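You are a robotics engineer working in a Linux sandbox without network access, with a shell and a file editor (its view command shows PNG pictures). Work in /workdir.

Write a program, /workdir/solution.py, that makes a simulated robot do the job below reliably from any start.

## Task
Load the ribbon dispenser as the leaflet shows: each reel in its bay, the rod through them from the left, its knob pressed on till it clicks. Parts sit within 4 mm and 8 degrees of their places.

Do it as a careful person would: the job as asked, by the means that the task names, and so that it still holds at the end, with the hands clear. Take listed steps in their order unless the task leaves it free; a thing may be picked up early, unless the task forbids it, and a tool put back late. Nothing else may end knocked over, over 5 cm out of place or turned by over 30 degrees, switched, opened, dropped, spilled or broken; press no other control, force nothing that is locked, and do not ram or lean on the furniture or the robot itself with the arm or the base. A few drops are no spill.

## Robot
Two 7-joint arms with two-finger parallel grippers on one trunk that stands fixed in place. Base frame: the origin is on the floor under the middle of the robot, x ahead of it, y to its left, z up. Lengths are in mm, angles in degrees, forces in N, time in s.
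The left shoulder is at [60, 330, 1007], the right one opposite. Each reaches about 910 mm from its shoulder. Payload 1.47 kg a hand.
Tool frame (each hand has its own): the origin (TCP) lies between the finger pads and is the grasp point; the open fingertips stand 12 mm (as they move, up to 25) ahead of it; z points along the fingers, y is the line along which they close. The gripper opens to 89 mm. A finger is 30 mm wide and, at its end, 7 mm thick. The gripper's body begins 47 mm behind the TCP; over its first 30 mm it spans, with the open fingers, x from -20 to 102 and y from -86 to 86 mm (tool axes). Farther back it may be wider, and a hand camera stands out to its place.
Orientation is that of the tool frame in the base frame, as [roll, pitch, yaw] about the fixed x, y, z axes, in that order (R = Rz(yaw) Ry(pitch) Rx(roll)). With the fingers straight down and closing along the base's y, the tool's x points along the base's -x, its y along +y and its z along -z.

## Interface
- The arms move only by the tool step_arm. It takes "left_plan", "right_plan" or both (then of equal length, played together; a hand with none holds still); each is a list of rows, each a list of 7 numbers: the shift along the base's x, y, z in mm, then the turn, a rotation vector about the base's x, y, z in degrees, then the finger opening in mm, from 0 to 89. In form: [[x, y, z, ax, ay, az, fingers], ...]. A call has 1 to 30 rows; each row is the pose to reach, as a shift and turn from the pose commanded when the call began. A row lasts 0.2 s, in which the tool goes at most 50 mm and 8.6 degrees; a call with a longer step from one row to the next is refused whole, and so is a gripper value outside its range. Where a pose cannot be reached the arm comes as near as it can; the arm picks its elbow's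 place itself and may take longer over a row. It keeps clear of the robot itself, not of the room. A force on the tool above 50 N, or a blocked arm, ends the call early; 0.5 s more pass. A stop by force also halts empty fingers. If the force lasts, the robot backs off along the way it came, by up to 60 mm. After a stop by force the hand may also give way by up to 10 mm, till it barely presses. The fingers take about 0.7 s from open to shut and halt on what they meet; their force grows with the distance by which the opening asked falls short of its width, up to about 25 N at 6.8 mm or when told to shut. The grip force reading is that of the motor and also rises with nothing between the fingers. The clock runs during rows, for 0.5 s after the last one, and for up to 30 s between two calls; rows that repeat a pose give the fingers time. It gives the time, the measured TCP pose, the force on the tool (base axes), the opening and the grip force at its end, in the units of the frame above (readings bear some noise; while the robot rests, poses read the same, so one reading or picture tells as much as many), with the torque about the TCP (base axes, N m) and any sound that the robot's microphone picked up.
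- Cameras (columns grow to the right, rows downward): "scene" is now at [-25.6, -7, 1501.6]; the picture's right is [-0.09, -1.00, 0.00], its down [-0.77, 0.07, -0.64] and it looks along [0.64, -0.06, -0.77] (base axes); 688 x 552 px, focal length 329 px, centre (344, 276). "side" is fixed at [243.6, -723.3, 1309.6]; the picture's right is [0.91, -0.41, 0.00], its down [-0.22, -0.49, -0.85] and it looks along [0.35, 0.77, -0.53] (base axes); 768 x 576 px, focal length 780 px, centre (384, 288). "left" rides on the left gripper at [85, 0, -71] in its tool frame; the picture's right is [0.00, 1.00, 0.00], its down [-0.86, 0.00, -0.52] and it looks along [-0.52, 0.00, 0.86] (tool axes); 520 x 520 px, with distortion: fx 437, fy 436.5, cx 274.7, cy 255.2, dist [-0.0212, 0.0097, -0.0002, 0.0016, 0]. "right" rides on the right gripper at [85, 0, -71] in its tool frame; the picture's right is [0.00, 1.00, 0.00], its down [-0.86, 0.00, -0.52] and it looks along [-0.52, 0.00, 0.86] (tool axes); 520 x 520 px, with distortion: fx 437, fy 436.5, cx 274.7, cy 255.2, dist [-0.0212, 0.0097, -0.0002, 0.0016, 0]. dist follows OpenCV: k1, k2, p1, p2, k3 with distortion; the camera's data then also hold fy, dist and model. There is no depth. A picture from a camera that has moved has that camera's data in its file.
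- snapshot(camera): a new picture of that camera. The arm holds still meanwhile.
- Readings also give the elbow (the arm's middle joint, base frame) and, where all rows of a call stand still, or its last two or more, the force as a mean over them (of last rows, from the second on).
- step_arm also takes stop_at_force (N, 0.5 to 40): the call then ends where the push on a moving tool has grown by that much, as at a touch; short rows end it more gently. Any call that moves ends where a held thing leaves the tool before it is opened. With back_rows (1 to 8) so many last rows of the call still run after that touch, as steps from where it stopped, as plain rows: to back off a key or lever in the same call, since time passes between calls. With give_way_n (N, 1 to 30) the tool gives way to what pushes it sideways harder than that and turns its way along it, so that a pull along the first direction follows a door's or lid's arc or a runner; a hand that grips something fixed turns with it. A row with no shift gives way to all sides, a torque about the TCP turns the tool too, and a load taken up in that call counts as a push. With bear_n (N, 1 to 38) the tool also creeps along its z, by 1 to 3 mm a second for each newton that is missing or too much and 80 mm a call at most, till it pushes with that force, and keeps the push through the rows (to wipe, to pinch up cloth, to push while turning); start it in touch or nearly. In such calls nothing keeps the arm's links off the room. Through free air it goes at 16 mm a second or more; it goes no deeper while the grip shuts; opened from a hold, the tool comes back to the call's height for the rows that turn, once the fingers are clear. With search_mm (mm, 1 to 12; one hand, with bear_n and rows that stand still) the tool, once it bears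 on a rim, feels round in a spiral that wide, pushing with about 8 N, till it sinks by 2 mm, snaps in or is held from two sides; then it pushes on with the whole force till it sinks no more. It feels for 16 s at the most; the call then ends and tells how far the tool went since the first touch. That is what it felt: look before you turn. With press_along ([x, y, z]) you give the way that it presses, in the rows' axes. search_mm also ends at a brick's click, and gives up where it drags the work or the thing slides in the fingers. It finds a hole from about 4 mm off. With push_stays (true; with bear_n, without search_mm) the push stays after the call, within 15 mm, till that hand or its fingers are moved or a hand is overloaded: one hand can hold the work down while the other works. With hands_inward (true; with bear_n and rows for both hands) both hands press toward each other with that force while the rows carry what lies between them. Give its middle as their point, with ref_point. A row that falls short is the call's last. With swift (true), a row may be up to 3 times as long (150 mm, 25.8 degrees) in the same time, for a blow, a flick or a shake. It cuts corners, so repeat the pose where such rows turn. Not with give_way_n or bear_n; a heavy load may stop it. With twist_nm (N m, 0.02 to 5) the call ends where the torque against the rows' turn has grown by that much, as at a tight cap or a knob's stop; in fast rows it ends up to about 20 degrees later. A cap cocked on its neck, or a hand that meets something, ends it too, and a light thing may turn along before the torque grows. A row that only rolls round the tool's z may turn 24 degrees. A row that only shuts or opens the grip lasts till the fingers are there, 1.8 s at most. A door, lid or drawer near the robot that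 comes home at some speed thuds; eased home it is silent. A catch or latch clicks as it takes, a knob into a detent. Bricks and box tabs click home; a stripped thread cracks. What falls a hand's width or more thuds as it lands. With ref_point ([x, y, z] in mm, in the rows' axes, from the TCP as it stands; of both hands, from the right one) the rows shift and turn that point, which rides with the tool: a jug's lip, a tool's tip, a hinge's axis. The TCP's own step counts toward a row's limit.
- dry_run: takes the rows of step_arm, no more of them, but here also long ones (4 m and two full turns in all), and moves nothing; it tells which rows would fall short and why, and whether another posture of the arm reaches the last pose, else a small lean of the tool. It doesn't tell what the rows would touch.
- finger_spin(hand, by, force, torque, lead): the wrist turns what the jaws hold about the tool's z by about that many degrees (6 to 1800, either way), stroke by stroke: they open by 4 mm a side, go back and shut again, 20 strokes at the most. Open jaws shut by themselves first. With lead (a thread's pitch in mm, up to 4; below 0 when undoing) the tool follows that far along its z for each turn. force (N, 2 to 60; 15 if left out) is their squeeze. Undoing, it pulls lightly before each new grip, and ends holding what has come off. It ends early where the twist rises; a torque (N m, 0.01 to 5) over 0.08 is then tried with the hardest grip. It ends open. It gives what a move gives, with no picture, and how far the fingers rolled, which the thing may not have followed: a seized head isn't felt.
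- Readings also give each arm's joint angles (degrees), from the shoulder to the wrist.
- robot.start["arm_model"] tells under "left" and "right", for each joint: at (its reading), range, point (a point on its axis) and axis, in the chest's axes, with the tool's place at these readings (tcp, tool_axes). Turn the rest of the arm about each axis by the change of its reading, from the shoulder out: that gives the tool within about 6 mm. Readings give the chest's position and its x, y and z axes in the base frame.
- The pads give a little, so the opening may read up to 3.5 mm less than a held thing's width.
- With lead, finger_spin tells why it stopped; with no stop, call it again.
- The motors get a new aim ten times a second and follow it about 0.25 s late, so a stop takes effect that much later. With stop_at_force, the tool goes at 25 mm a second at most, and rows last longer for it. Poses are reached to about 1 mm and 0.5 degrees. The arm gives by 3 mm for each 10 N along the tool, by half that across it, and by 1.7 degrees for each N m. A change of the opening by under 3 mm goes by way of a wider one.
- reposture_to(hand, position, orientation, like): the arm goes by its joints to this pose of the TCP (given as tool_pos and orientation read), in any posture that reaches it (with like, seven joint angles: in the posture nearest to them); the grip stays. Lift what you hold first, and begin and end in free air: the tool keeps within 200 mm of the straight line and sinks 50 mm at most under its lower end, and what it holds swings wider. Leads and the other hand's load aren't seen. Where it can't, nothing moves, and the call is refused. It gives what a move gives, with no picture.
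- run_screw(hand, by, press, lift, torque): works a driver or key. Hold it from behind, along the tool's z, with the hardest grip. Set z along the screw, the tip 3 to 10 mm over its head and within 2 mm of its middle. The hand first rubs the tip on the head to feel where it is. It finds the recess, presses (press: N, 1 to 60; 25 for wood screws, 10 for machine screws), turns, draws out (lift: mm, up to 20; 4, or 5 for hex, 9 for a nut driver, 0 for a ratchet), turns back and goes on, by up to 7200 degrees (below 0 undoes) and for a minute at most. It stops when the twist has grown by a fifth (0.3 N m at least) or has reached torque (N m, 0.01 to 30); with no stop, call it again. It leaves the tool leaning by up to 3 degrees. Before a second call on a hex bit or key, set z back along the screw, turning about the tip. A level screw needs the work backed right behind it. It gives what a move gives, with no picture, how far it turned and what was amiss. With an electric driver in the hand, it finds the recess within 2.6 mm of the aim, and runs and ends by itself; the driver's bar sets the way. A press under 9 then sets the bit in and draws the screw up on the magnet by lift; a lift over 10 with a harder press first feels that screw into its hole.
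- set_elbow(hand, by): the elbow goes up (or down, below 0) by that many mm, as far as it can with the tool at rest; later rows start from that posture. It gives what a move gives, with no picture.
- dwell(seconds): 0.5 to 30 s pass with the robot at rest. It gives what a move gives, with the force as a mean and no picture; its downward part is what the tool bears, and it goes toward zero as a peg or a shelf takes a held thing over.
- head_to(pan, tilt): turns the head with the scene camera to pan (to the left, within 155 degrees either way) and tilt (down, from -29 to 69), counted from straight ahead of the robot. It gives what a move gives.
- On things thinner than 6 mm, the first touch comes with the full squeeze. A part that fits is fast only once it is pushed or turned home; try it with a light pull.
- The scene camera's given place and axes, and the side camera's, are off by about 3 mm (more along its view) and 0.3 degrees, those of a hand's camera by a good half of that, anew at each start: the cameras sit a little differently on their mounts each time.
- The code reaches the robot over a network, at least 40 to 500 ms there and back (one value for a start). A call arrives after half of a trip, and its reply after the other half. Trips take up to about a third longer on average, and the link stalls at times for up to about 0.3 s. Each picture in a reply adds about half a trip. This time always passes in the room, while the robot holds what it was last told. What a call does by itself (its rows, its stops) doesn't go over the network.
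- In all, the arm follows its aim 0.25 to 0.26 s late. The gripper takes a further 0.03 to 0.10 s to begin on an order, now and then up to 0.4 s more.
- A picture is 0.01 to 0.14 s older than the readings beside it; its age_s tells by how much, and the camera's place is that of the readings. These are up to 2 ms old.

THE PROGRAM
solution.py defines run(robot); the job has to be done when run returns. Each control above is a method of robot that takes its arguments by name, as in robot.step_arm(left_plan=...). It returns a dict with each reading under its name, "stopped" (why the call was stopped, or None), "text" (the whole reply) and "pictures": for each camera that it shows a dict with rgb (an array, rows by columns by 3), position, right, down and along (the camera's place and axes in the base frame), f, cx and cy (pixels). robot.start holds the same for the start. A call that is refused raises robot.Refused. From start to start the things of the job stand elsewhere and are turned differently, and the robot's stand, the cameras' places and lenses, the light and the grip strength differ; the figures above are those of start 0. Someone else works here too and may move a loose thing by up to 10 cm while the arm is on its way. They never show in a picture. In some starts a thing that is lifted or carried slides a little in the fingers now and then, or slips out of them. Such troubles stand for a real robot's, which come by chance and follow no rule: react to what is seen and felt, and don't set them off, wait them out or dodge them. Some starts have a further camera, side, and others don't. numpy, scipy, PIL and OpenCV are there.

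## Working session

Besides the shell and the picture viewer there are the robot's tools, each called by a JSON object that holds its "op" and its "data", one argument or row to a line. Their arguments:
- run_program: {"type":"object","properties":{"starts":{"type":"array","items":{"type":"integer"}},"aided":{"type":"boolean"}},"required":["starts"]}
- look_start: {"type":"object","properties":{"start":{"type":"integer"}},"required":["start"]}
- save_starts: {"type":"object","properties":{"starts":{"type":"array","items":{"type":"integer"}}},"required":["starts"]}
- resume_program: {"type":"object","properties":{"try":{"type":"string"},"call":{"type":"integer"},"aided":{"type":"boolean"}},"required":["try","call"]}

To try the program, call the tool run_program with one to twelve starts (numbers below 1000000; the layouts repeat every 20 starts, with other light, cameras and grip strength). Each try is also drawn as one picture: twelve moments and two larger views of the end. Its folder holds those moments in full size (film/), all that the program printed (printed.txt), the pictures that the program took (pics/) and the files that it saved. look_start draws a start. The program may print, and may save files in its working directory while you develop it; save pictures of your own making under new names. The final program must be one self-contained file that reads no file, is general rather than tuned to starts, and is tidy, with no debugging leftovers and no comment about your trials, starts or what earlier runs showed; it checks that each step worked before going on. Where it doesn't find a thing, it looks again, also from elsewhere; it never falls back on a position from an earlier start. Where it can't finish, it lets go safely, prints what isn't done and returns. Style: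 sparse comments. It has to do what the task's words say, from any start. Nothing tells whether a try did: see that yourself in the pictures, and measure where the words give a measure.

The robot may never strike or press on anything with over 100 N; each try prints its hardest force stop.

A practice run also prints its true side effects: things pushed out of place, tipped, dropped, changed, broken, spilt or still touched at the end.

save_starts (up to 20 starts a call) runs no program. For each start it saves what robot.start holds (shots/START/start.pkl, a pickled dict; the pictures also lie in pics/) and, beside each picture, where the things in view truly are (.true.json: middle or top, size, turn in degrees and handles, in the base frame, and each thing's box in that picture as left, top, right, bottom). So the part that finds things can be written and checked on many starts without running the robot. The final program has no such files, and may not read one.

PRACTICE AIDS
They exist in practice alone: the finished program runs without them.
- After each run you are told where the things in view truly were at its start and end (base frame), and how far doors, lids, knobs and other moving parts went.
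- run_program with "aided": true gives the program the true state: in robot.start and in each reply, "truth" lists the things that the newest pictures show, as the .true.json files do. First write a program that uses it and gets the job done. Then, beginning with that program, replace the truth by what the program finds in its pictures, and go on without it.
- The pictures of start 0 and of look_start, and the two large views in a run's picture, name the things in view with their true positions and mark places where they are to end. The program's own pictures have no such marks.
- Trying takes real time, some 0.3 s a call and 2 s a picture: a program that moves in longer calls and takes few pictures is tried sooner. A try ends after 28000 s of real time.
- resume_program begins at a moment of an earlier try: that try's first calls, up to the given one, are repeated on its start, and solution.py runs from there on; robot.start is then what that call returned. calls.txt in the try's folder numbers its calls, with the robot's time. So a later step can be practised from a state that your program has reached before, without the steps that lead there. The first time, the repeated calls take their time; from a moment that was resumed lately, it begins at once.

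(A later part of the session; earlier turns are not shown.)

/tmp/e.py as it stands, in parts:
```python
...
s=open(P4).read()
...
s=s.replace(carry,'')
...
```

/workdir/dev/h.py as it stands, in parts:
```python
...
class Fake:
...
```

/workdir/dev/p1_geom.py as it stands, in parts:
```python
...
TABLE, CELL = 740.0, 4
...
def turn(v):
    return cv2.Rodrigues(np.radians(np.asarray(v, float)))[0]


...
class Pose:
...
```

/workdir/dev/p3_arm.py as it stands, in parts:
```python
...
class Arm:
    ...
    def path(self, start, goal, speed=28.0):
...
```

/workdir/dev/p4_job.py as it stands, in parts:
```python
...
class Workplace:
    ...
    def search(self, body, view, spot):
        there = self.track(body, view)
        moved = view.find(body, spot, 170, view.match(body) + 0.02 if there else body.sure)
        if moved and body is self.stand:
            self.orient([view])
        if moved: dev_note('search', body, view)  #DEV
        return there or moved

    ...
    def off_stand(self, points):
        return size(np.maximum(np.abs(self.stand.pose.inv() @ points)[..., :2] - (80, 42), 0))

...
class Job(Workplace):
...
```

```bash
cd /workdir; for s in 5 12 18; do echo == $s; awk '/EXP fetched 0/{f=1} f' runs/036_start$s/log.txt | grep -v '^  ' | cut -c1-170 | head -$([ $s = 5 ] && echo 40 || echo 130); done
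```

```text
== 5
EXP fetched 0
track knob [ 556.54 -234.98  749.45] yaw 75.57 pitch 0.98 match [0.55]  ([556.0, -234.0, 751.0], 166.0, 90)
track knob [ 556.56 -233.49  751.75] yaw 74.41 pitch 0.72 match [0.53]  ([556.0, -234.0, 751.0], 166.0, 90)
hole 0.41 knob [ 556.11 -234.58  750.46] yaw 75.02 pitch 0.42 match [0.52]  ([556.0, -234.0, 751.0], 166.0, 90)
track stand [581.77 -90.59 740.  ] yaw -89.67 pitch -0.00 match [0.59]  ([582.0, -91.0, 774.0], -89.0, 0)
EXP side 1 yaw 165 [83. -8.  0.]
TROUBLE dropped
track stand [ 563.84 -151.61  740.  ] yaw -90.28 pitch 0.00 match [0.49]  ([564.0, -152.0, 774.0], -90.0, 0)
track rod [564.62 -85.02 791.28] yaw -90.48 pitch 0.38 match [0.61] ('local', array([-66.59,   0.46,  51.28]), array([57.29, -0.21,  0.38])) ([564.0, -149.0, 791.0], 0.0,
verify 0.4 rod [564.62 -85.02 791.28] yaw -90.48 pitch 0.38 match [0.61] ('local', array([-66.59,   0.46,  51.28]), array([57.29, -0.21,  0.38])) ([564.0, -149.0, 791.0],
search knob [ 556.96 -237.3   744.7 ] yaw 73.90 pitch -1.56 match [0.56]  ([556.0, -234.0, 751.0], 166.0, 90)
track knob [ 556.96 -237.3   744.7 ] yaw 73.90 pitch -1.56 match [0.]  ([556.0, -234.0, 751.0], 166.0, 90)
TROUBLE the knob is not where it was
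track stand [ 563.84 -151.48  740.  ] yaw -90.30 pitch 0.00 match [0.49]  ([564.0, -152.0, 774.0], -90.0, 0)
track rod [564.64 -84.95 791.16] yaw -90.50 pitch 0.35 match [0.6] ('local', array([-66.53,   0.45,  51.16]), array([57.29, -0.2 ,  0.35])) ([564.0, -149.0, 791.0], 0.0, 
verify 0.4 rod [564.64 -84.95 791.16] yaw -90.50 pitch 0.35 match [0.6] ('local', array([-66.53,   0.45,  51.16]), array([57.29, -0.2 ,  0.35])) ([564.0, -149.0, 791.0], 
track knob [ 556.74 -236.21  745.24] yaw 74.86 pitch -1.01 match [0.56]  ([556.0, -234.0, 751.0], 166.0, 90)
track knob [ 556.74 -236.21  745.24] yaw 74.86 pitch -1.01 match [0.]  ([556.0, -234.0, 751.0], 166.0, 90)
TROUBLE the knob is not where it was
track stand [ 564.12 -151.37  740.  ] yaw -90.24 pitch 0.00 match [0.49]  ([564.0, -152.0, 774.0], -90.0, 0)
track rod [564.91 -84.86 791.18] yaw -90.45 pitch 0.32 match [0.62] ('local', array([-66.51,   0.51,  51.18]), array([57.29, -0.21,  0.32])) ([564.0, -149.0, 791.0], 0.0,
verify 0.4 rod [564.91 -84.86 791.18] yaw -90.45 pitch 0.32 match [0.62] ('local', array([-66.51,   0.51,  51.18]), array([57.29, -0.21,  0.32])) ([564.0, -149.0, 791.0],
track knob [ 556.51 -236.36  745.59] yaw 74.63 pitch -1.23 match [0.58]  ([556.0, -234.0, 751.0], 166.0, 90)
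track knob [ 556.51 -236.36  745.59] yaw 74.63 pitch -1.23 match [0.]  ([556.0, -234.0, 751.0], 166.0, 90)
TROUBLE the knob is not where it was
track stand [ 563.9  -151.49  740.  ] yaw -90.34 pitch 0.00 match [0.49]  ([564.0, -152.0, 774.0], -90.0, 0)
track rod [564.74 -84.9  791.2 ] yaw -90.53 pitch 0.36 match [0.6] ('local', array([-66.59,   0.46,  51.2 ]), array([57.29, -0.19,  0.36])) ([564.0, -149.0, 791.0], 0.0, 
verify 0.4 rod [564.74 -84.9  791.2 ] yaw -90.53 pitch 0.36 match [0.6] ('local', array([-66.59,   0.46,  51.2 ]), array([57.29, -0.19,  0.36])) ([564.0, -149.0, 791.0], 
track knob [ 553.68 -231.62  755.4 ] yaw 76.37 pitch 2.61 match [0.57]  ([556.0, -234.0, 751.0], 166.0, 90)
track knob [ 553.68 -231.62  755.4 ] yaw 76.37 pitch 2.61 match [0.]  ([556.0, -234.0, 751.0], 166.0, 90)
TROUBLE the knob is not where it was
track stand [ 563.67 -151.42  740.  ] yaw -90.26 pitch 0.00 match [0.49]  ([564.0, -152.0, 774.0], -90.0, 0)
track rod [564.41 -84.83 791.24] yaw -90.45 pitch 0.41 match [0.62] ('local', array([-66.59,   0.44,  51.24]), array([57.29, -0.2 ,  0.41])) ([564.0, -149.0, 791.0], 0.0,
verify 0.5 rod [564.41 -84.83 791.24] yaw -90.45 pitch 0.41 match [0.62] ('local', array([-66.59,   0.44,  51.24]), array([57.29, -0.2 ,  0.41])) ([564.0, -149.0, 791.0],
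track knob [ 553.72 -231.72  754.86] yaw 76.36 pitch 2.87 match [0.57]  ([556.0, -234.0, 751.0], 166.0, 90)
track knob [ 553.72 -231.72  754.86] yaw 76.36 pitch 2.87 match [0.]  ([556.0, -234.0, 751.0], 166.0, 90)
TROUBLE the knob is not where it was
track stand [ 564.11 -151.63  740.  ] yaw -90.32 pitch 0.00 match [0.5]  ([564.0, -152.0, 774.0], -90.0, 0)
track rod [564.92 -84.98 791.29] yaw -90.53 pitch 0.38 match [0.61] ('local', array([-66.65,   0.44,  51.29]), array([57.29, -0.21,  0.38])) ([564.0, -149.0, 791.0], 0.0,
verify 0.4 rod [564.92 -84.98 791.29] yaw -90.53 pitch 0.38 match [0.61] ('local', array([-66.65,   0.44,  51.29]), array([57.29, -0.21,  0.38])) ([564.0, -149.0, 791.0],
== 12
EXP fetched 0
track knob [596.27  39.19 748.38] yaw -82.20 pitch -1.28 match [0.59]  ([596.0, 41.0, 751.0], -172.0, 90)
track knob [595.36  40.41 751.12] yaw -82.51 pitch -1.36 match [0.57]  ([596.0, 41.0, 751.0], -172.0, 90)
hole -0.16 knob [595.35  40.28 750.9 ] yaw -82.44 pitch -1.45 match [0.57]  ([596.0, 41.0, 751.0], -172.0, 90)
track stand [583.69 -56.31 740.  ] yaw -89.60 pitch -0.00 match [0.55]  ([584.0, -56.0, 774.0], -90.0, 0)
EXP side 0 yaw 8 [-82.  11.   0.]
TROUBLE dropped
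track stand [584.53 -40.52 740.  ] yaw -89.61 pitch 0.00 match [0.47]  ([585.0, -40.0, 774.0], -90.0, 0)
track rod [584.45  26.29 791.37] yaw -89.82 pitch 0.36 match [0.59] ('local', array([-66.81,   0.38,  51.37]), array([57.29, -0.21,  0.36])) ([585.0, -37.0, 791.0], 0.0, 
verify 0.4 rod [584.45  26.29 791.37] yaw -89.82 pitch 0.36 match [0.59] ('local', array([-66.81,   0.38,  51.37]), array([57.29, -0.21,  0.36])) ([585.0, -37.0, 791.0], 
search knob [595.57  40.58 750.34] yaw 98.68 pitch 1.36 match [0.57]  ([596.0, 41.0, 751.0], -172.0, 90)
track knob [595.43  41.44 751.95] yaw 98.12 pitch 1.60 match [0.57]  ([596.0, 41.0, 751.0], -172.0, 90)
hole -0.16 knob [595.43  40.82 751.18] yaw -81.69 pitch -1.39 match [0.56]  ([596.0, 41.0, 751.0], -172.0, 90)
track knob [595.84  41.46 747.29] yaw -82.53 pitch -1.22 match [0.54]  ([596.0, 41.0, 751.0], -172.0, 90)
pick knob [595.65  40.65 750.42] yaw -81.60 pitch -1.28 match [0.53 0.56]  ([596.0, 41.0, 751.0], -172.0, 90)
weight [-0.04  0.47 -0.01]
EXP fetched 1
track knob [ 602.77 -187.75  742.44] yaw -68.00 pitch -21.12 match [0.]  ([598.0, -177.0, 751.0], -165.0, 90)
search knob [ 598.49 -178.22  749.39] yaw 104.63 pitch 1.82 match [0.52]  ([598.0, -177.0, 751.0], -165.0, 90)
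track knob [ 597.94 -177.35  750.9 ] yaw 104.67 pitch 1.95 match [0.54]  ([598.0, -177.0, 751.0], -165.0, 90)
hole -0.16 knob [ 598.05 -177.71  750.54] yaw -75.34 pitch -1.84 match [0.54]  ([598.0, -177.0, 751.0], -165.0, 90)
track stand [586.2  -40.27 740.  ] yaw -84.82 pitch -0.00 match [0.23]  ([580.0, -45.0, 774.0], -86.0, 0)
TROUBLE the stand is not where it was
track stand [583.7  -40.34 740.  ] yaw -90.24 pitch 0.00 match [0.27]  ([580.0, -45.0, 774.0], -86.0, 0)
likeliest [2.47 1.1 ]
search stand [579.78 -44.68 740.  ] yaw -86.00 pitch 0.00 match [0.48]  ([580.0, -45.0, 774.0], -86.0, 0)
track rod [575.12  22.08 791.3 ] yaw -86.11 pitch 0.36 match [0.59] ('local', array([-66.92,   0.01,  51.3 ]), array([57.29, -0.11,  0.36])) ([580.0, -41.0, 791.0], 4.0, 
verify 0.4 rod [575.12  22.08 791.3 ] yaw -86.11 pitch 0.36 match [0.59] ('local', array([-66.92,   0.01,  51.3 ]), array([57.29, -0.11,  0.36])) ([580.0, -41.0, 791.0], 
search knob [ 598.5  -178.06  749.81] yaw 105.00 pitch 1.89 match [0.58]  ([598.0, -177.0, 751.0], -165.0, 90)
track knob [ 598.16 -177.46  751.26] yaw 104.83 pitch 1.91 match [0.54]  ([598.0, -177.0, 751.0], -165.0, 90)
hole -0.19 knob [ 598.12 -177.48  751.14] yaw -75.19 pitch -1.97 match [0.53]  ([598.0, -177.0, 751.0], -165.0, 90)
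track knob [ 598.51 -176.92  750.49] yaw -74.73 pitch 2.65 match [0.52]  ([598.0, -177.0, 751.0], -165.0, 90)
pick knob [ 598.42 -177.31  751.12] yaw -74.48 pitch 2.21 match [0.49 0.48]  ([598.0, -177.0, 751.0], -165.0, 90)
weight [-0.14 -0.06 -0.37]
EXP fetched 2
track knob [564.14  91.59 749.11] yaw -99.99 pitch -1.80 match [0.62]  ([564.0, 92.0, 751.0], 169.0, 90)
track knob [563.49  91.86 749.95] yaw -100.56 pitch -2.27 match [0.59]  ([564.0, 92.0, 751.0], 169.0, 90)
hole -0.15 knob [563.59  92.17 750.48] yaw -100.30 pitch -2.08 match [0.59]  ([564.0, 92.0, 751.0], 169.0, 90)
track stand [579.77 -44.86 740.  ] yaw -85.85 pitch -0.00 match [0.56]  ([580.0, -45.0, 774.0], -86.0, 0)
EXP side 0 yaw -14 [-83.   5.   0.]
TROUBLE dropped
track stand [565.78   8.91 740.  ] yaw -86.03 pitch 0.00 match [0.49]  ([566.0, 9.0, 774.0], -86.0, 0)
track rod [561.32  76.28 791.04] yaw -85.64 pitch -0.75 match [0.54] ('local', array([-67.51,   0.22,  51.04]), array([57.29,  0.39, -0.75])) ([565.0, 12.0, 791.0], 4.0, 
verify 0.8 rod [561.32  76.28 791.04] yaw -85.64 pitch -0.75 match [0.54] ('local', array([-67.51,   0.22,  51.04]), array([57.29,  0.39, -0.75])) ([565.0, 12.0, 791.0], 
search knob [564.27  91.56 748.95] yaw 81.17 pitch 1.37 match [0.57]  ([564.0, 92.0, 751.0], 169.0, 90)
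track knob [563.97  92.57 750.99] yaw 79.70 pitch 1.70 match [0.57]  ([564.0, 92.0, 751.0], 169.0, 90)
hole -0.15 knob [563.86  91.95 749.91] yaw -99.74 pitch -1.40 match [0.56]  ([564.0, 92.0, 751.0], 169.0, 90)
track knob [563.86  91.95 749.91] yaw -99.74 pitch -1.40 match [0.]  ([564.0, 92.0, 751.0], 169.0, 90)
TROUBLE the knob is not where it was
track stand [565.84   8.98 740.  ] yaw -86.03 pitch 0.00 match [0.49]  ([566.0, 9.0, 774.0], -86.0, 0)
track rod [561.4   76.43 790.97] yaw -85.20 pitch -1.53 match [0.53] ('local', array([-67.6 ,   0.24,  50.97]), array([57.27,  0.83, -1.53])) ([565.0, 12.0, 791.0], 4.0, 
verify 1.7 rod [561.4   76.43 790.97] yaw -85.20 pitch -1.53 match [0.53] ('local', array([-67.6 ,   0.24,  50.97]), array([57.27,  0.83, -1.53])) ([565.0, 12.0, 791.0], 
track knob [564.27  91.34 749.21] yaw -98.84 pitch -1.39 match [0.57]  ([564.0, 92.0, 751.0], 169.0, 90)
track knob [563.63  92.2  750.88] yaw -100.26 pitch -1.86 match [0.57]  ([564.0, 92.0, 751.0], 169.0, 90)
hole -0.17 knob [563.62  92.03 750.68] yaw -99.79 pitch -1.49 match [0.57]  ([564.0, 92.0, 751.0], 169.0, 90)
track knob [564.14  92.73 751.57] yaw -100.83 pitch -1.38 match [0.58]  ([564.0, 92.0, 751.0], 169.0, 90)
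pick knob [563.9   91.74 750.46] yaw -100.26 pitch -1.04 match [0.56 0.54]  ([564.0, 92.0, 751.0], 169.0, 90)
weight [ 0.01 -0.09 -0.05]
track knob [564.49  92.88 804.01] yaw -100.71 pitch 0.79 match [0.54] ('local', array([-11.72,   0.44,  20.16]), array([-56.54,  -0.61,   9.27])) ([564.0, 92.0, 803.0], 1
track knob [665.13 -17.75 748.58] yaw -88.95 pitch -2.37 match [0.58]  ([665.0, -17.0, 751.0], -180.0, 90)
track knob [664.66 -17.56 749.82] yaw -89.43 pitch -2.97 match [0.54]  ([665.0, -17.0, 751.0], -180.0, 90)
hole -0.13 knob [664.66 -17.34 749.95] yaw -89.33 pitch -2.84 match [0.53]  ([665.0, -17.0, 751.0], -180.0, 90)
track knob [665.27 -16.65 749.85] yaw -89.76 pitch 1.52 match [0.53]  ([665.0, -17.0, 751.0], -180.0, 90)
pick knob [665.15 -16.89 750.12] yaw -90.01 pitch 1.84 match [0.52 0.45]  ([665.0, -17.0, 751.0], -180.0, 90)
weight [ 0.1  -0.11 -0.01]
track knob [572.82 -85.8  807.81] yaw 93.13 pitch -0.62 match [0.68] ('local', array([ 8.98, -0.16, 15.86]), array([57.29,  0.57,  0.42])) ([573.0, -86.0, 807.0], 1.0, 90
track stand [565.35  11.07 740.  ] yaw -87.22 pitch -0.00 match [0.19]  ([554.0, 7.0, 774.0], -76.0, 0)
TROUBLE the stand is not where it was
track knob [572.91 -85.49 807.32] yaw 93.20 pitch -0.61 match [0.68] ('local', array([ 8.99, -0.17, 15.85]), array([57.29,  0.5 ,  0.41])) ([573.0, -85.0, 807.0], 1.0, 90
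track stand [566.11   8.3  740.  ] yaw -84.08 pitch -0.00 match [0.27]  ([554.0, 7.0, 774.0], -76.0, 0)
likeliest [2.38 1.  ]
search stand [553.69   7.23 740.  ] yaw -76.20 pitch 0.00 match [0.48]  ([554.0, 7.0, 774.0], -76.0, 0)
track rod [537.18  70.58 792.95] yaw -76.91 pitch -1.01 match [0.3] ('local', array([-65.45,  -0.92,  52.95]), array([57.28, -0.71, -1.01])) ([551.0, 19.0, 791.0], -166.0
verify 0.0 rod [537.82  71.81 791.5 ] yaw -76.20 pitch 0.00 match [0.19] ('local', array([-66.5,   0. ,  51.5]), array([57.3,  0. ,  0. ])) ([551.0, 19.0, 791.0], -166.0,
track stand [554.24   7.47 740.  ] yaw -76.10 pitch 0.00 match [0.45]  ([554.0, 7.0, 774.0], -76.0, 0)
track rod [536.54  75.97 789.63] yaw -78.38 pitch -9.94 match [0.26] ('local', array([-70.75,  -0.72,  49.63]), array([56.39, -2.24, -9.89])) ([551.0, 19.0, 791.0], -166.
verify 0.0 rod [538.26  72.02 791.5 ] yaw -76.10 pitch 0.00 match [0.26] ('local', array([-66.5,   0. ,  51.5]), array([57.3,  0. ,  0. ])) ([551.0, 19.0, 791.0], -166.0,
track stand [553.84   7.32 740.  ] yaw -76.15 pitch -0.00 match [0.55]  ([554.0, 7.0, 774.0], -76.0, 0)
track rod [537.84  71.82 793.66] yaw -76.09 pitch -1.42 match [0.27] ('local', array([-66.45,  -0.09,  53.66]), array([57.28,  0.06, -1.42])) ([551.0, 19.0, 791.0], -166.
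verify 0.0 rod [537.92  71.89 791.5 ] yaw -76.15 pitch -0.00 match [0.19] ('local', array([-66.5,   0. ,  51.5]), array([57.3,  0. ,  0. ])) ([551.0, 19.0, 791.0], -166.0
TROUBLE not in place: rod
track stand [553.78   7.23 740.  ] yaw -76.17 pitch 0.00 match [0.48]  ([554.0, 7.0, 774.0], -76.0, 0)
track rod [537.88  69.99 793.25] yaw -71.91 pitch -0.15 match [0.22]  ([551.0, 19.0, 791.0], -166.0, 90)
track rod [537.41  71.78 791.4 ] yaw -77.27 pitch -2.08 match [0.3]  ([551.0, 19.0, 791.0], -166.0, 90)
track rod [537.92  71.89 791.5 ] yaw -76.15 pitch -0.00 match [0.]  ([551.0, 19.0, 791.0], -166.0, 90)
track rod [539.34  74.37 787.05] yaw -75.89 pitch -5.46 match [0.28]  ([551.0, 19.0, 791.0], -166.0, 90)
search rod [535.55  80.38 791.87] yaw -76.42 pitch 0.57 match [0.57]  ([551.0, 19.0, 791.0], -166.0, 90)
track knob [667.82 -17.6  746.68] yaw -89.77 pitch -1.08 match [0.56]  ([664.0, -17.0, 751.0], -179.0, 90)
track rod [535.58  79.67 792.53] yaw -76.32 pitch 0.47 match [0.61]  ([551.0, 19.0, 791.0], -166.0, 90)
pick rod [535.45  80.19 791.86] yaw -76.30 pitch 0.31 match [0.6  0.54]  ([551.0, 19.0, 791.0], -166.0, 90)
weight [ 0.08 -0.12 -0.63]
track rod [502.93 212.04 812.8 ] yaw -76.64 pitch 1.61 match [0.54] ('local', array([ 9.61,  0.24, 16.48]), array([57.27,  0.34, -1.71])) ([518.0, 150.0, 812.0], -167.0, 
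== 18
EXP fetched 0
track knob [ 650.18 -108.75  748.97] yaw -87.31 pitch -1.18 match [0.56]  ([650.0, -108.0, 751.0], -177.0, 90)
track knob [ 649.64 -111.71  747.45] yaw -86.85 pitch -0.40 match [0.51]  ([650.0, -108.0, 751.0], -177.0, 90)
hole -0.14 knob [ 649.35 -107.72  751.21] yaw -87.51 pitch -1.78 match [0.5]  ([650.0, -108.0, 751.0], -177.0, 90)
track stand [620.42   0.57 740.  ] yaw -88.71 pitch -0.00 match [0.54]  ([621.0, 1.0, 774.0], -89.0, 0)
EXP side 1 yaw 2 [82.  7.  0.]
TROUBLE dropped
track stand [640.69 -25.98 740.  ] yaw -89.39 pitch 0.00 match [0.5]  ([641.0, -26.0, 774.0], -89.0, 0)
track rod [640.14  41.61 791.28] yaw -89.54 pitch 0.37 match [0.57] ('local', array([-67.59,   0.16,  51.28]), array([57.29, -0.15,  0.37])) ([641.0, -22.0, 791.0], -179.
verify 0.4 rod [640.14  41.61 791.28] yaw -89.54 pitch 0.37 match [0.57] ('local', array([-67.59,   0.16,  51.28]), array([57.29, -0.15,  0.37])) ([641.0, -22.0, 791.0], 
search knob [ 649.5  -107.52  751.35] yaw 86.97 pitch 15.51 match [0.57]  ([650.0, -108.0, 751.0], -177.0, 90)
track knob [ 649.5  -107.52  751.35] yaw 86.97 pitch 15.51 match [0.]  ([650.0, -108.0, 751.0], -177.0, 90)
TROUBLE the knob is not where it was
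track stand [640.92 -26.07 740.  ] yaw -89.46 pitch 0.00 match [0.5]  ([641.0, -26.0, 774.0], -89.0, 0)
track rod [640.47  41.46 790.99] yaw -89.73 pitch 0.23 match [0.56] ('local', array([-67.54,   0.19,  50.99]), array([57.29, -0.27,  0.23])) ([641.0, -22.0, 791.0], -179.
verify 0.4 rod [640.47  41.46 790.99] yaw -89.73 pitch 0.23 match [0.56] ('local', array([-67.54,   0.19,  50.99]), array([57.29, -0.27,  0.23])) ([641.0, -22.0, 791.0], 
track knob [ 651.57 -110.4   745.95] yaw 92.12 pitch 13.62 match [0.62]  ([650.0, -108.0, 751.0], -177.0, 90)
track knob [ 649.87 -111.67  745.48] yaw 90.64 pitch 8.48 match [0.68]  ([650.0, -108.0, 751.0], -177.0, 90)
hole -0.15 knob [ 649.61 -107.74  751.11] yaw -86.01 pitch -9.21 match [0.65]  ([650.0, -108.0, 751.0], -177.0, 90)
track knob [ 650.16 -107.89  752.38] yaw -86.77 pitch 2.32 match [0.58]  ([650.0, -108.0, 751.0], -177.0, 90)
pick knob [ 650.08 -107.33  751.24] yaw -86.75 pitch 1.77 match [0.57 0.44]  ([650.0, -108.0, 751.0], -177.0, 90)
TROUBLE the knob cannot be gripped as planned
track stand [641.04 -25.64 740.  ] yaw -89.43 pitch -0.00 match [0.49]  ([641.0, -26.0, 774.0], -89.0, 0)
track rod [640.62  41.81 791.02] yaw -89.54 pitch 0.40 match [0.56] ('local', array([-67.45,   0.24,  51.02]), array([57.29, -0.11,  0.4 ])) ([641.0, -22.0, 791.0], -179.
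verify 0.4 rod [640.62  41.81 791.02] yaw -89.54 pitch 0.40 match [0.56] ('local', array([-67.45,   0.24,  51.02]), array([57.29, -0.11,  0.4 ])) ([641.0, -22.0, 791.0], 
track knob [ 650.43 -108.16  749.81] yaw -86.30 pitch -9.04 match [0.65]  ([650.0, -108.0, 751.0], -177.0, 90)
track knob [ 650.43 -108.16  749.81] yaw -86.30 pitch -9.04 match [0.]  ([650.0, -108.0, 751.0], -177.0, 90)
TROUBLE the knob is not where it was
track stand [640.99 -25.65 740.  ] yaw -89.44 pitch 0.00 match [0.5]  ([641.0, -26.0, 774.0], -89.0, 0)
track rod [640.46  41.93 791.26] yaw -89.75 pitch 0.19 match [0.57] ('local', array([-67.58,   0.12,  51.26]), array([57.29, -0.31,  0.19])) ([641.0, -22.0, 791.0], -179.
verify 0.4 rod [640.46  41.93 791.26] yaw -89.75 pitch 0.19 match [0.57] ('local', array([-67.58,   0.12,  51.26]), array([57.29, -0.31,  0.19])) ([641.0, -22.0, 791.0], 
track knob [ 650.23 -107.87  750.72] yaw -85.92 pitch -10.14 match [0.62]  ([650.0, -108.0, 751.0], -177.0, 90)
track knob [ 650.23 -107.87  750.72] yaw -85.92 pitch -10.14 match [0.]  ([650.0, -108.0, 751.0], -177.0, 90)
TROUBLE the knob is not where it was
track stand [641.   -25.68 740.  ] yaw -89.42 pitch 0.00 match [0.48]  ([641.0, -26.0, 774.0], -89.0, 0)
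track rod [640.47  41.84 791.24] yaw -89.56 pitch 0.37 match [0.56] ('local', array([-67.52,   0.16,  51.24]), array([57.29, -0.15,  0.37])) ([641.0, -22.0, 791.0], -179.
verify 0.4 rod [640.47  41.84 791.24] yaw -89.56 pitch 0.37 match [0.56] ('local', array([-67.52,   0.16,  51.24]), array([57.29, -0.15,  0.37])) ([641.0, -22.0, 791.0], 
track knob [ 652.71 -112.09  742.88] yaw -88.06 pitch -7.88 match [0.]  ([650.0, -108.0, 751.0], -177.0, 90)
search knob [ 646.74 -103.07  759.25] yaw 86.59 pitch 14.99 match [0.58]  ([650.0, -108.0, 751.0], -177.0, 90)
track knob [ 646.74 -103.07  759.25] yaw 86.59 pitch 14.99 match [0.]  ([650.0, -108.0, 751.0], -177.0, 90)
TROUBLE the knob is not where it was
track stand [640.95 -25.69 740.  ] yaw -89.43 pitch 0.00 match [0.48]  ([641.0, -26.0, 774.0], -89.0, 0)
track rod [640.45  41.88 791.2 ] yaw -89.65 pitch 0.37 match [0.56] ('local', array([-67.57,   0.17,  51.2 ]), array([57.29, -0.22,  0.37])) ([641.0, -22.0, 791.0], -179.
verify 0.4 rod [640.45  41.88 791.2 ] yaw -89.65 pitch 0.37 match [0.56] ('local', array([-67.57,   0.17,  51.2 ]), array([57.29, -0.22,  0.37])) ([641.0, -22.0, 791.0], 
track knob [ 651.92 -110.25  745.97] yaw 91.32 pitch 12.52 match [0.64]  ([650.0, -108.0, 751.0], -177.0, 90)
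track knob [ 649.53 -111.88  745.39] yaw 91.99 pitch 7.78 match [0.69]  ([650.0, -108.0, 751.0], -177.0, 90)
hole -0.15 knob [ 649.32 -106.34  753.31] yaw -86.08 pitch -9.58 match [0.66]  ([650.0, -108.0, 751.0], -177.0, 90)
track knob [ 649.43 -105.53  755.85] yaw -86.95 pitch -4.67 match [0.5]  ([650.0, -108.0, 751.0], -177.0, 90)
pick knob [ 649.81 -107.53  751.24] yaw -88.34 pitch -2.17 match [0.5  0.57]  ([650.0, -108.0, 751.0], -177.0, 90)
weight [-0.08 -0.14 -0.19]
track knob [ 648.31 -107.75  802.39] yaw -88.70 pitch -0.32 match [0.71] ('local', array([ 6.02, -0.24, 19.99]), array([-56.45,  -0.44,  -9.83])) ([649.0, -108.0, 802.0],
track knob [ 603.87 -345.46  747.56] yaw 21.27 pitch -1.46 match [0.5]  ([603.0, -344.0, 751.0], -70.0, 90)
track knob [ 602.77 -343.6   750.56] yaw 19.98 pitch 0.76 match [0.64]  ([603.0, -344.0, 751.0], -70.0, 90)
hole 0.57 knob [ 602.58 -343.74  750.38] yaw 20.04 pitch 0.80 match [0.63]  ([603.0, -344.0, 751.0], -70.0, 90)
track knob [ 602.58 -344.08  750.25] yaw 19.95 pitch 1.32 match [0.6]  ([603.0, -344.0, 751.0], -70.0, 90)
pick knob [ 602.68 -344.08  750.48] yaw 20.08 pitch 1.19 match [0.6  0.48]  ([603.0, -344.0, 751.0], -70.0, 90)
weight [-0.13  0.06 -0.26]
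EXP fetched 1
track knob [ 634.89 -131.73  746.88] yaw 31.65 pitch -0.12 match [0.48]  ([634.0, -130.0, 751.0], -59.0, 90)
track knob [ 633.18 -130.53  749.99] yaw 30.77 pitch 1.06 match [0.56]  ([634.0, -130.0, 751.0], -59.0, 90)
hole 0.45 knob [ 633.54 -130.16  750.71] yaw 30.99 pitch 1.42 match [0.55]  ([634.0, -130.0, 751.0], -59.0, 90)
track stand [640.77 -26.08 740.  ] yaw -89.51 pitch -0.00 match [0.55]  ([641.0, -26.0, 774.0], -90.0, 0)
EXP side 1 yaw 121 [84.  8.  0.]
TROUBLE dropped
track stand [624.96 -46.88 740.  ] yaw -89.53 pitch -0.00 match [0.48]  ([625.0, -47.0, 774.0], -90.0, 0)
track rod [624.41  22.68 791.42] yaw -89.87 pitch 0.25 match [0.57] ('local', array([-69.56,   0.02,  51.42]), array([57.29, -0.34,  0.25])) ([625.0, -41.0, 791.0], -180.
verify 0.4 rod [624.41  22.68 791.42] yaw -89.87 pitch 0.25 match [0.57] ('local', array([-69.56,   0.02,  51.42]), array([57.29, -0.34,  0.25])) ([625.0, -41.0, 791.0], 
search knob [ 630.78 -127.48  753.47] yaw 119.88 pitch -36.55 match [0.52]  ([634.0, -130.0, 751.0], -59.0, 90)
track knob [ 630.78 -127.48  753.47] yaw 119.88 pitch -36.55 match [0.]  ([634.0, -130.0, 751.0], -59.0, 90)
TROUBLE the knob is not where it was
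track stand [624.62 -46.75 740.  ] yaw -89.50 pitch -0.00 match [0.48]  ([625.0, -47.0, 774.0], -90.0, 0)
track rod [624.1   22.88 791.35] yaw -89.96 pitch 0.18 match [0.58] ('local', array([-69.63,   0.09,  51.35]), array([57.29, -0.46,  0.18])) ([625.0, -41.0, 791.0], -180.
verify 0.5 rod [624.1   22.88 791.35] yaw -89.96 pitch 0.18 match [0.58] ('local', array([-69.63,   0.09,  51.35]), array([57.29, -0.46,  0.18])) ([625.0, -41.0, 791.0], 
track knob [ 635.34 -133.65  739.68] yaw 118.39 pitch -32.91 match [0.]  ([634.0, -130.0, 751.0], -59.0, 90)
search knob [ 635.65 -132.53  745.41] yaw 31.87 pitch 1.36 match [0.49]  ([634.0, -130.0, 751.0], -59.0, 90)
track knob [ 643.64 -134.86  756.36] yaw 37.25 pitch -7.89 match [0.33]  ([634.0, -130.0, 751.0], -59.0, 90)
search knob [ 633.24 -129.77  750.06] yaw 30.64 pitch 1.11 match [0.59]  ([634.0, -130.0, 751.0], -59.0, 90)
hole 0.36 knob [ 633.7  -129.84  750.47] yaw 30.68 pitch 1.45 match [0.59]  ([634.0, -130.0, 751.0], -59.0, 90)
track knob [ 633.38 -129.45  750.96] yaw 31.97 pitch 1.57 match [0.49]  ([634.0, -130.0, 751.0], -59.0, 90)
pick knob [ 633.41 -129.36  751.1 ] yaw 31.58 pitch 2.21 match [0.49 0.47]  ([634.0, -130.0, 751.0], -59.0, 90)
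weight [ 0.15 -0.04  0.02]
track knob [ 633.18 -128.94  801.2 ] yaw 30.69 pitch 0.19 match [0.55] ('local', array([17.79, -0.26, 18.48]), array([-1.01, 57.25,  2.11])) ([633.0, -129.0, 801.0], -58.
track knob [ 602.74 -344.25  747.95] yaw 50.09 pitch 1.57 match [0.5]  ([602.0, -344.0, 751.0], -40.0, 90)
track knob [ 601.51 -343.62  750.42] yaw 49.61 pitch 1.29 match [0.59]  ([602.0, -344.0, 751.0], -40.0, 90)
hole 0.45 knob [ 601.8  -343.24  750.83] yaw 49.55 pitch 1.59 match [0.59]  ([602.0, -344.0, 751.0], -40.0, 90)
track knob [ 601.56 -343.62  750.1 ] yaw 50.15 pitch 1.81 match [0.6]  ([602.0, -344.0, 751.0], -40.0, 90)
pick knob [ 601.81 -343.3   750.67] yaw 49.98 pitch 1.91 match [0.59 0.46]  ([602.0, -344.0, 751.0], -40.0, 90)
weight [0.   0.21 0.11]
EXP fetched 2
track knob [ 601.44 -187.02  749.15] yaw -79.87 pitch -1.14 match [0.56]  ([601.0, -187.0, 751.0], -170.0, 90)
track knob [ 600.87 -186.63  750.21] yaw -79.59 pitch -2.09 match [0.49]  ([601.0, -187.0, 751.0], -170.0, 90)
hole -0.15 knob [ 600.87 -186.38  750.55] yaw -79.75 pitch -1.62 match [0.49]  ([601.0, -187.0, 751.0], -170.0, 90)
track stand [625.03 -47.07 740.  ] yaw -89.52 pitch -0.00 match [0.53]  ([625.0, -47.0, 774.0], -90.0, 0)
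EXP side 1 yaw 10 [83. -8.  0.]
TROUBLE dropped
track stand [ 608.96 -103.02  740.  ] yaw -89.43 pitch -0.00 match [0.49]  ([609.0, -103.0, 774.0], -90.0, 0)
track rod [608.33 -33.47 791.33] yaw -89.74 pitch 0.19 match [0.58] ('local', array([-69.55,   0.07,  51.33]), array([57.29, -0.32,  0.19])) ([609.0, -97.0, 791.0], -180.
verify 0.4 rod [608.33 -33.47 791.33] yaw -89.74 pitch 0.19 match [0.58] ('local', array([-69.55,   0.07,  51.33]), array([57.29, -0.32,  0.19])) ([609.0, -97.0, 791.0], 
search knob [ 599.89 -185.6   752.03] yaw 101.05 pitch 2.50 match [0.56]  ([601.0, -187.0, 751.0], -170.0, 90)
track knob [ 600.93 -185.29  752.2 ] yaw 98.30 pitch 3.24 match [0.]  ([601.0, -187.0, 751.0], -170.0, 90)
TROUBLE the knob is not where it was
track stand [ 609.23 -103.39  740.  ] yaw -89.48 pitch -0.00 match [0.5]  ([609.0, -103.0, 774.0], -90.0, 0)
track rod [608.57 -33.81 791.52] yaw -89.70 pitch 0.17 match [0.59] ('local', array([-69.58,  -0.02,  51.52]), array([57.3 , -0.23,  0.17])) ([609.0, -97.0, 791.0], -180.
verify 0.3 rod [608.57 -33.81 791.52] yaw -89.70 pitch 0.17 match [0.59] ('local', array([-69.58,  -0.02,  51.52]), array([57.3 , -0.23,  0.17])) ([609.0, -97.0, 791.0], 
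track knob [ 600.09 -185.57  752.44] yaw 101.29 pitch 3.32 match [0.56]  ([601.0, -187.0, 751.0], -170.0, 90)
track knob [ 600.35 -184.36  752.02] yaw 98.07 pitch 5.38 match [0.]  ([601.0, -187.0, 751.0], -170.0, 90)
TROUBLE the knob is not where it was
track stand [ 609.03 -103.09  740.  ] yaw -89.50 pitch 0.00 match [0.5]  ([609.0, -103.0, 774.0], -90.0, 0)
track rod [608.47 -33.61 791.28] yaw -89.75 pitch 0.28 match [0.58] ('local', array([-69.48,   0.05,  51.28]), array([57.29, -0.25,  0.28])) ([609.0, -97.0, 791.0], -180.
verify 0.4 rod [608.47 -33.61 791.28] yaw -89.75 pitch 0.28 match [0.58] ('local', array([-69.48,   0.05,  51.28]), array([57.29, -0.25,  0.28])) ([609.0, -97.0, 791.0], 
track knob [ 599.97 -185.27  752.75] yaw 101.55 pitch 3.30 match [0.56]  ([601.0, -187.0, 751.0], -170.0, 90)
track knob [ 600.88 -184.98  752.62] yaw 98.12 pitch 3.34 match [0.]  ([601.0, -187.0, 751.0], -170.0, 90)
TROUBLE the knob is not where it was
track stand [ 609.09 -103.39  740.  ] yaw -89.50 pitch -0.00 match [0.5]  ([609.0, -103.0, 774.0], -90.0, 0)
track rod [608.44 -33.84 791.49] yaw -89.71 pitch 0.16 match [0.57] ('local', array([-69.55,  -0.04,  51.49]), array([57.3 , -0.21,  0.16])) ([609.0, -97.0, 791.0], -180.
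verify 0.3 rod [608.44 -33.84 791.49] yaw -89.71 pitch 0.16 match [0.57] ('local', array([-69.55,  -0.04,  51.49]), array([57.3 , -0.21,  0.16])) ([609.0, -97.0, 791.0], 
track knob [ 600.11 -185.51  752.41] yaw 101.37 pitch 3.27 match [0.56]  ([601.0, -187.0, 751.0], -170.0, 90)
track knob [ 601.13 -185.23  752.01] yaw 98.77 pitch 2.45 match [0.]  ([601.0, -187.0, 751.0], -170.0, 90)
TROUBLE the knob is not where it was
END red reel [-34.36  -0.18  49.59]
END pink reel [-4.38 -0.14 48.95]
END purple reel [30.47 -0.17 49.28]
END rod [-69.55  -0.04  51.49]
```

```bash
cd /workdir; grep -n -B22 -A12 'TROUBLE the knob slipped' runs/036_start9/log.txt | cut -c1-220; ls runs/036_start9/pics | tail -60 | head -40; grep -c . runs/*/printed.txt | wc -l
```

```text
328-  286 582.8 right n25 [  53.4  -20.4  -36.8  -11.3    2.9 -109.3   89. ]  -> [549.6, 83.6, 850.6] F [0.39, -0.19, 0.03] gap 88.9 J [-7 58 15]  
329-  287 584.0 right n3 [ -0.4   0.8 -13.6   0.    0.    0.   89. ] 6 -> [549.1, 85.0, 835.8] F [0.3, -0.1, 0.4] gap 88.9 J [-9 59 14]  
330-  289 None snapshot right {'taken': ''} cpu 71
331-track knob [518.35  76.33 751.21] yaw 19.78 pitch 1.53 match [0.67]  ([518.0, 76.0, 751.0], 110.0, 90)
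332-hole 0.52 knob [518.13  76.33 750.87] yaw 19.84 pitch 1.65 match [0.66]  ([518.0, 76.0, 751.0], 110.0, 90)
333-  290 589.7 right n6 [-39.1 -11.8  10.5   3.8 -10.3  -0.6  44. ]  -> [509.0, 72.5, 846.9] F [-0.1, -0.01, -0.14] gap 43.7 J [-12  92  18]  
334-  291 591.7 right n7 [  0.3   0.4 -31.1   0.    0.    0.   44. ] 6 -> [510.4, 73.6, 815.7] F [0.5, 0.1, -0.5] gap 43.7 J [-11  93  17]  
335-  293 None snapshot right {'taken': ''} cpu 74
336-track knob [518.08  76.15 750.79] yaw 19.44 pitch 3.38 match [0.57]  ([518.0, 76.0, 751.0], 110.0, 90)
337-pick knob [518.1   76.3  750.75] yaw 20.58 pitch 2.53 match [0.56 0.48]  ([518.0, 76.0, 751.0], 110.0, 90)
338-  294 594.7 right n3 [ -1.4  -0.7 -16.1   0.1   0.1   0.7  44. ]  -> [507.9, 74.1, 799.8] F [-0.08, 0.35, -0.31] gap 43.7 J [-11  94  17]  
339-  295 597.1 right n9 [  0.4  -1.5 -32.1   0.    0.    0.   44. ] 4 -> [508.5, 70.5, 767.4] F [-0.4, 0.1, 0.3] gap 43.7 J [-10  95  16]  
340-  296 598.1 right n2 [-0.2  1.5  0.2  0.2  0.1  0.1 44. ]  -> [507.5, 73.0, 766.7] F [0.6, -0.7, 0.0] gap 43.7 J [-10  95  16]  
341-  297 599.1 right n2 [ 0.5 -0.3  0.7 -0.2  0.1  0.1 44. ]  -> [508.7, 71.9, 766.6] F [-0.7, -0.2, -0.1] gap 43.7 J [-10  95  16]  
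342-  298 600.2 right n2 [-0.3  0.5  0.8 -0.2  0.1  0.1 44. ]  -> [508.7, 73.3, 768.4] F [-0.8, 1.0, 0.2] gap 43.7 J [-10  94  16]  
343-  299 601.6 right n3 [0. 0. 0. 0. 0. 0. 0.]  -> [508.7, 73.3, 768.4] F [-0.2, 0.07, 0.01] gap 21.8 J [-10  94  16]  
344-  300 602.8 right n3 [ 0.  0. 10.  0. -0.  0.  0.]  -> [509.2, 72.9, 777.7] F [-0.14, 0.31, -0.29] gap 21.8 J [-10  94  16]  
345-weight [-0.01  0.04 -0.03]
346-  302 606.3 right n4 [-0.3  0.3 40.4 -0.1  0.  -0.   0. ]  -> [510.1, 71.7, 818.8] F [-0.24, 0.19, 0.39] gap 21.8 J [-10  93  16]  
347-EXP fetched 0
348-  303 608.5 right n18 [  71.9 -269.5   40.1    0.2   -0.    70.5    0. ]  -> [526.8, 9.6, 858.9] F [1.0, -1.9, -0.2] gap 0.0 J [-8 99 -3] stopped in row 8 (right hand): the held thing left the tool; the commanded pos
349-  305 611.3 right n3 [ 0.  0.  0.  0.  0.  0. 41.]  -> [524.8, 13.2, 858.8] F [-0.09, 0.09, 0.06] gap 41.3 J [-8 99 -3]  
350:TROUBLE the knob slipped out of the fingers
351-  306 612.5 left n3 [ 0.2  0.1  0.4  0.  -0.1  0.  41. ]  -> [350.2, 430.0, 1030.3] F [-0.26, -0.07, 0.03] gap 40.8 J [  1 137 -90]  
352-  307 613.7 right n3 [-2.   3.5 -0.1  0.1  0.2  0.2 41. ]  -> [522.4, 16.7, 858.9] F [0.17, -0.29, 0.14] gap 41.3 J [-8 99 -3]  
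353-  308 618.5 right n20 [ 33.1 -39.8  32.6  -0.6   0.3  93.3  89. ]  -> [554.5, -23.0, 891.9] F [-0.17, -0.06, 0.16] gap 88.9 J [  7  96 -95]  
354-  310 None snapshot right {'taken': ''} cpu 75
355-track stand [580.89 -54.22 740.  ] yaw -89.34 pitch 0.00 match [0.52]  ([581.0, -55.0, 774.0], -89.0, 0)
356-track rod [580.37  12.34 791.43] yaw -89.47 pitch 0.25 match [0.56] ('local', array([-66.56,   0.24,  51.43]), array([57.3 , -0.13,  0.25])) ([581.0, -51.0, 791.0], 1.0, 90)
357-verify 0.3 rod [580.37  12.34 791.43] yaw -89.47 pitch 0.25 match [0.56] ('local', array([-66.56,   0.24,  51.43]), array([57.3 , -0.13,  0.25])) ([581.0, -51.0, 791.0], 1.0, 90)
358-  311 626.4 right n19 [-206.2 -405.1  138.3    1.     0.   -60.1   89. ]  -> [347.7, -429.0, 1031.3] F [-0.23, -0.15, 0.23] gap 88.9 J [-16 137 -80]  
359-  313 None snapshot scene {'taken': ''} cpu 77
360-  314 632.9 right n21 [ 161.3  477.4 -144.2   -0.9   -0.4   59.9   89. ]  -> [508.7, 49.7, 885.1] F [0.52, 0.16, 0.05] gap 88.9 J [ 11  95 -85]  
361-  316 None snapshot right {'taken': ''} cpu 77
362-track knob [539.21  11.06 778.48] yaw 38.31 pitch 7.04 match [0.1]  ([-101.0, -283.0, 11.0], 169.0, 90)
281_right.json
281_right.png
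287_scene.json
287_scene.png
290_left.json
290_left.png
293_left.json
293_left.png
298_left.json
298_left.png
307_left.json
307_left.png
320_scene.json
320_scene.png
323_right.json
323_right.png
327_right.json
327_right.png
331_right.json
331_right.png
349_right.json
349_right.png
352_scene.json
352_scene.png
355_right.json
355_right.png
358_scene.json
358_scene.png
360_scene.json
360_scene.png
363_right.json
363_right.png
367_right.json
367_right.png
371_right.json
371_right.png
376_left.json
376_left.png
381_right.json
381_right.png
208
```

```bash
cd /workdir; for d in runs/0*; do if [ -f $d/log.txt ] && ! grep -q 'CHAOS\|EXP [0-9\[]' $d/log.txt; then awk -v d=$d '/^pick (rod|knob)/{p=$0; n=0; L=""} /^  [0-9]+ .* n[0-9]+/{n++; last=$0} /TROUBLE the (rod|knob) slipped/{print d, substr(p,1,60); print "    ", n, substr(last,1,200)}' $d/log.txt; fi; done
```

```text
runs/012_start8 pick rod [614.76 272.53 767.2 ] yaw -102.70 pitch 0.44 match
     6   475 914.7 left n3 [ 0.  0.  0.  0.  0.  0. 41.]  -> [618.7, 280.3, 862.5] F [-0.33, 0.14, -0.13] gap 41.4 J [  9 104 -95]  
runs/012_start8 pick knob [645.09 156.   764.08] yaw 76.86 pitch -0.53 match
     7   562 1094.8 left n3 [ 0.  0.  0.  0.  0.  0. 42.]  -> [570.2, -139.0, 864.5] F [0.03, -0.12, -0.25] gap 41.8 J [31 53 73]  
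runs/012_start8 pick knob [681.76 -72.55 751.19] yaw 140.52 pitch -1.90 matc
     8   598 1180.3 right n3 [ 0.  0.  0.  0.  0.  0. 42.]  -> [632.5, -105.0, 871.6] F [0.1, -0.08, 0.0] gap 42.3 J [ 32  83 121]  
runs/013_start15 pick rod [551.94 252.07 766.63] yaw -107.18 pitch 0.12 match
     5   189 405.5 left n3 [ 0.  0.  0.  0.  0.  0. 42.]  -> [554.4, 260.0, 796.0] F [0.17, 0.14, 0.63] gap 42.1 J [  9 122 -96]  
runs/013_start4 pick rod [632.47 322.82 765.91] yaw -99.53 pitch -0.26 match
     8   462 1003.8 left n3 [ 0.  0.  0.  0.  0.  0. 41.]  -> [613.2, 210.4, 828.1] F [-0.08, -0.03, -0.04] gap 40.4 J [ -6 104 -80]  {'heard': 'thud'}
runs/013_start8 pick rod [614.37 271.93 768.66] yaw -102.88 pitch 0.87 match
     8   185 403.2 left n3 [ 0.  0.  0.  0.  0.  0. 42.]  -> [613.1, 202.8, 829.5] F [0.26, -0.34, -0.21] gap 41.2 J [  7 103 -74]  
runs/014_start19 pick knob [772.34 148.53 764.26] yaw 76.89 pitch -0.13 match
     9   345 706.8 left n3 [ 0.  0.  0.  0.  0.  0. 44.]  -> [718.6, 70.4, 866.0] F [-0.3, -0.23, 0.13] gap 43.8 J [-15  61   8]  
runs/017_start21 pick knob [527.27 202.32 764.45] yaw 87.77 pitch 0.33 match 
     7   235 481.4 right n3 [ 0.  0.  0.  0.  0.  0. 42.]  -> [528.0, 140.7, 859.7] F [-0.09, -0.14, -0.16] gap 41.8 J [ 44  68 -26]  
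runs/018_start1044 pick rod [633.46 323.28 766.85] yaw -100.01 pitch -0.22 matc
     7   183 409.7 left n3 [ 0.  0.  0.  0.  0.  0. 41.]  -> [591.1, 213.6, 832.4] F [0.35, -0.06, 0.07] gap 41.4 J [  6 110 -74]  
runs/018_start1044 pick rod [595.65 226.72 761.01] yaw -88.22 pitch -6.38 match
     6   206 485.7 left n3 [ 0.  0.  0.  0.  0.  0. 41.]  -> [595.2, 234.9, 825.5] F [-0.07, -0.02, -0.16] gap 40.5 J [ -1 110 -78]  {'heard': 'thud'}
runs/019_start1044 pick knob [561.11 138.99 751.22] yaw 20.49 pitch 2.35 match 
     7   345 745.1 right n3 [ 0.  0.  0.  0.  0.  0. 41.]  -> [621.9, -100.6, 859.7] F [0.13, 0.03, -0.2] gap 40.4 J [ 24  89 -56]  
runs/019_start1044 pick knob [ 709.81 -209.46  751.13] yaw -84.70 pitch 1.71 ma
     12   385 829.7 right n3 [ 0.  0.  0.  0.  0.  0. 41.]  -> [710.1, -220.0, 823.5] F [-0.01, -0.03, 0.07] gap 41.3 J [ 16  73 -78]  
runs/019_start1046 pick rod [618.08 271.51 765.86] yaw -105.76 pitch -0.13 matc
     19   255 572.6 left n3 [ 0.  0.  0.  0.  0.  0. 42.]  -> [607.1, 132.0, 818.2] F [0.08, 0.05, -0.13] gap 42.0 J [  9 100 -66]  
runs/027_start15 pick rod [552.18 252.32 766.53] yaw -107.36 pitch 0.19 match
     8   90 210.6 left n3 [ 0.  0.  0.  0.  0.  0. 41.]  -> [700.6, 261.6, 820.2] F [0.21, 0.13, -0.15] gap 41.2 J [  8  80 -98]  
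runs/032_start4005 pick rod [580.22 157.44 766.4 ] yaw -78.58 pitch 0.19 match 
     20   221 434.4 left n3 [ 0.  0.  0.  0.  0.  0. 41.]  -> [581.9, 119.0, 808.5] F [-0.1, -0.09, 0.13] gap 41.1 J [ 13 105 -62]  
runs/032_start4005 pick rod [547.88 115.01 750.77] yaw -80.28 pitch 1.71 match 
     8   249 520.6 left n3 [ 0.  0.  0.  0.  0.  0. 27.]  -> [566.3, 4.3, 823.5] F [-0.04, 0.09, -0.13] gap 26.6 J [  8  94 -44]  
runs/032_start4008 pick rod [615.16 273.38 766.02] yaw -102.07 pitch -0.13 matc
     7   222 531.5 left n3 [ 0.  0.  0.  0.  0.  0. 42.]  -> [615.9, 281.7, 819.8] F [-0.01, -0.04, 0.0] gap 41.6 J [  7 106 -94]  {'heard': 'thud, thud'}
runs/032_start4011 pick rod [556.8  242.07 764.41] yaw -88.48 pitch -0.12 match
     7   191 407.0 left n3 [ 0.  0.  0.  0.  0.  0. 41.]  -> [574.0, 153.6, 831.0] F [0.13, 0.21, -0.05] gap 41.1 J [ 12 110 -66]  
runs/032_start4011 pick rod [704.31 197.74 752.42] yaw 90.03 pitch -3.13 match 
     6   246 561.4 left n3 [ 0.  0.  0.  0.  0.  0. 41.]  -> [705.0, 189.3, 819.0] F [0.12, -0.07, -0.09] gap 41.2 J [-19  73  94]  
runs/036_start9 pick knob [518.1   76.3  750.75] yaw 20.58 pitch 2.53 match 
     10   305 611.3 right n3 [ 0.  0.  0.  0.  0.  0. 41.]  -> [524.8, 13.2, 858.8] F [-0.09, 0.09, 0.06] gap 41.3 J [-8 99 -3]  
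```

```bash
cd /workdir/dev; cat > t32.py <<'E'
from h import *
num=lambda s:np.array(s.split(),float)
j=Job(Fake(0)); out=[]
for d in sorted(glob.glob('/workdir/runs/0[123]*_start*')):
    if not os.path.exists(d+'/log.txt') or int(d.split('/')[-1][:3])<16: continue
    last={}; first=set()
    for l in open(d+'/log.txt'):
        m=re.search(r'^(\w+) (stand|red reel|pink reel|purple reel|rod|knob) \[([^\]]*)\] yaw (\S+) pitch (\S+) match \[([^\]]*)\](.*)',l)
        if l.startswith(('TROUBLE','EXP','CHAOS')): break
        if not m or num(m[6]).min()<0.35: continue
        b=[b for b in j.bodies if b.name==m[2]][0]; P=Pose(num(m[3]),turn(float(m[4])*Z)@turn(-float(m[5])*Y))
        if b is j.stand: b.local=P; continue
        if m[1] in('search','track') and 'local' not in m[7] and j.stand.local:
            out.append((round(j.off_stand(P@b.shape.skin).min()),round((P@b.shape.corners)[:,2].min()-TABLE),b.name,d.split('/')[-1]))
out.sort(); print(len(out)); print(*out[:40],sep='\n')
E
python t32.py
```

```text
896
(1, -3, 'knob', '018_start1059')
(1, 0, 'knob', '018_start1059')
(2, -1, 'knob', '018_start1059')
(7, -3, 'knob', '018_start1059')
(7, -2, 'knob', '018_start1059')
(8, -2, 'knob', '018_start1059')
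(9, -1, 'knob', '019_start1059')
(9, 0, 'knob', '019_start1059')
(9, 0, 'knob', '019_start1059')
(9, 4, 'knob', '018_start1059')
(13, -3, 'knob', '018_start1059')
(14, -2, 'knob', '018_start1059')
(14, 1, 'knob', '018_start1059')
(15, -2, 'knob', '017_start39')
(15, 0, 'knob', '017_start39')
(15, 0, 'knob', '017_start39')
(23, -1, 'knob', '016_start3')
(23, 0, 'knob', '016_start3')
(24, 0, 'knob', '016_start3')
(31, -2, 'knob', '019_start63')
(31, -1, 'knob', '019_start63')
(31, -1, 'knob', '019_start63')
(32, 11, 'pink reel', '017_start28')
(34, -1, 'knob', '018_start1043')
(34, -1, 'knob', '018_start1043')
(34, -1, 'knob', '018_start1043')
(34, 4, 'knob', '032_start4006')
(35, -2, 'knob', '032_start4003')
(35, -1, 'knob', '032_start4003')
(35, -1, 'knob', '032_start4003')
(35, 0, 'knob', '036_start18')
(35, 0, 'knob', '036_start18')
(35, 15, 'rod', '032_start4005')
(35, 16, 'rod', '032_start4005')
(36, -1, 'knob', '017_start36')
(36, -1, 'knob', '017_start36')
(36, 0, 'knob', '017_start36')
(37, -4, 'knob', '036_start18')
(37, 1, 'knob', '032_start4006')
(37, 11, 'pink reel', '017_start28')
```

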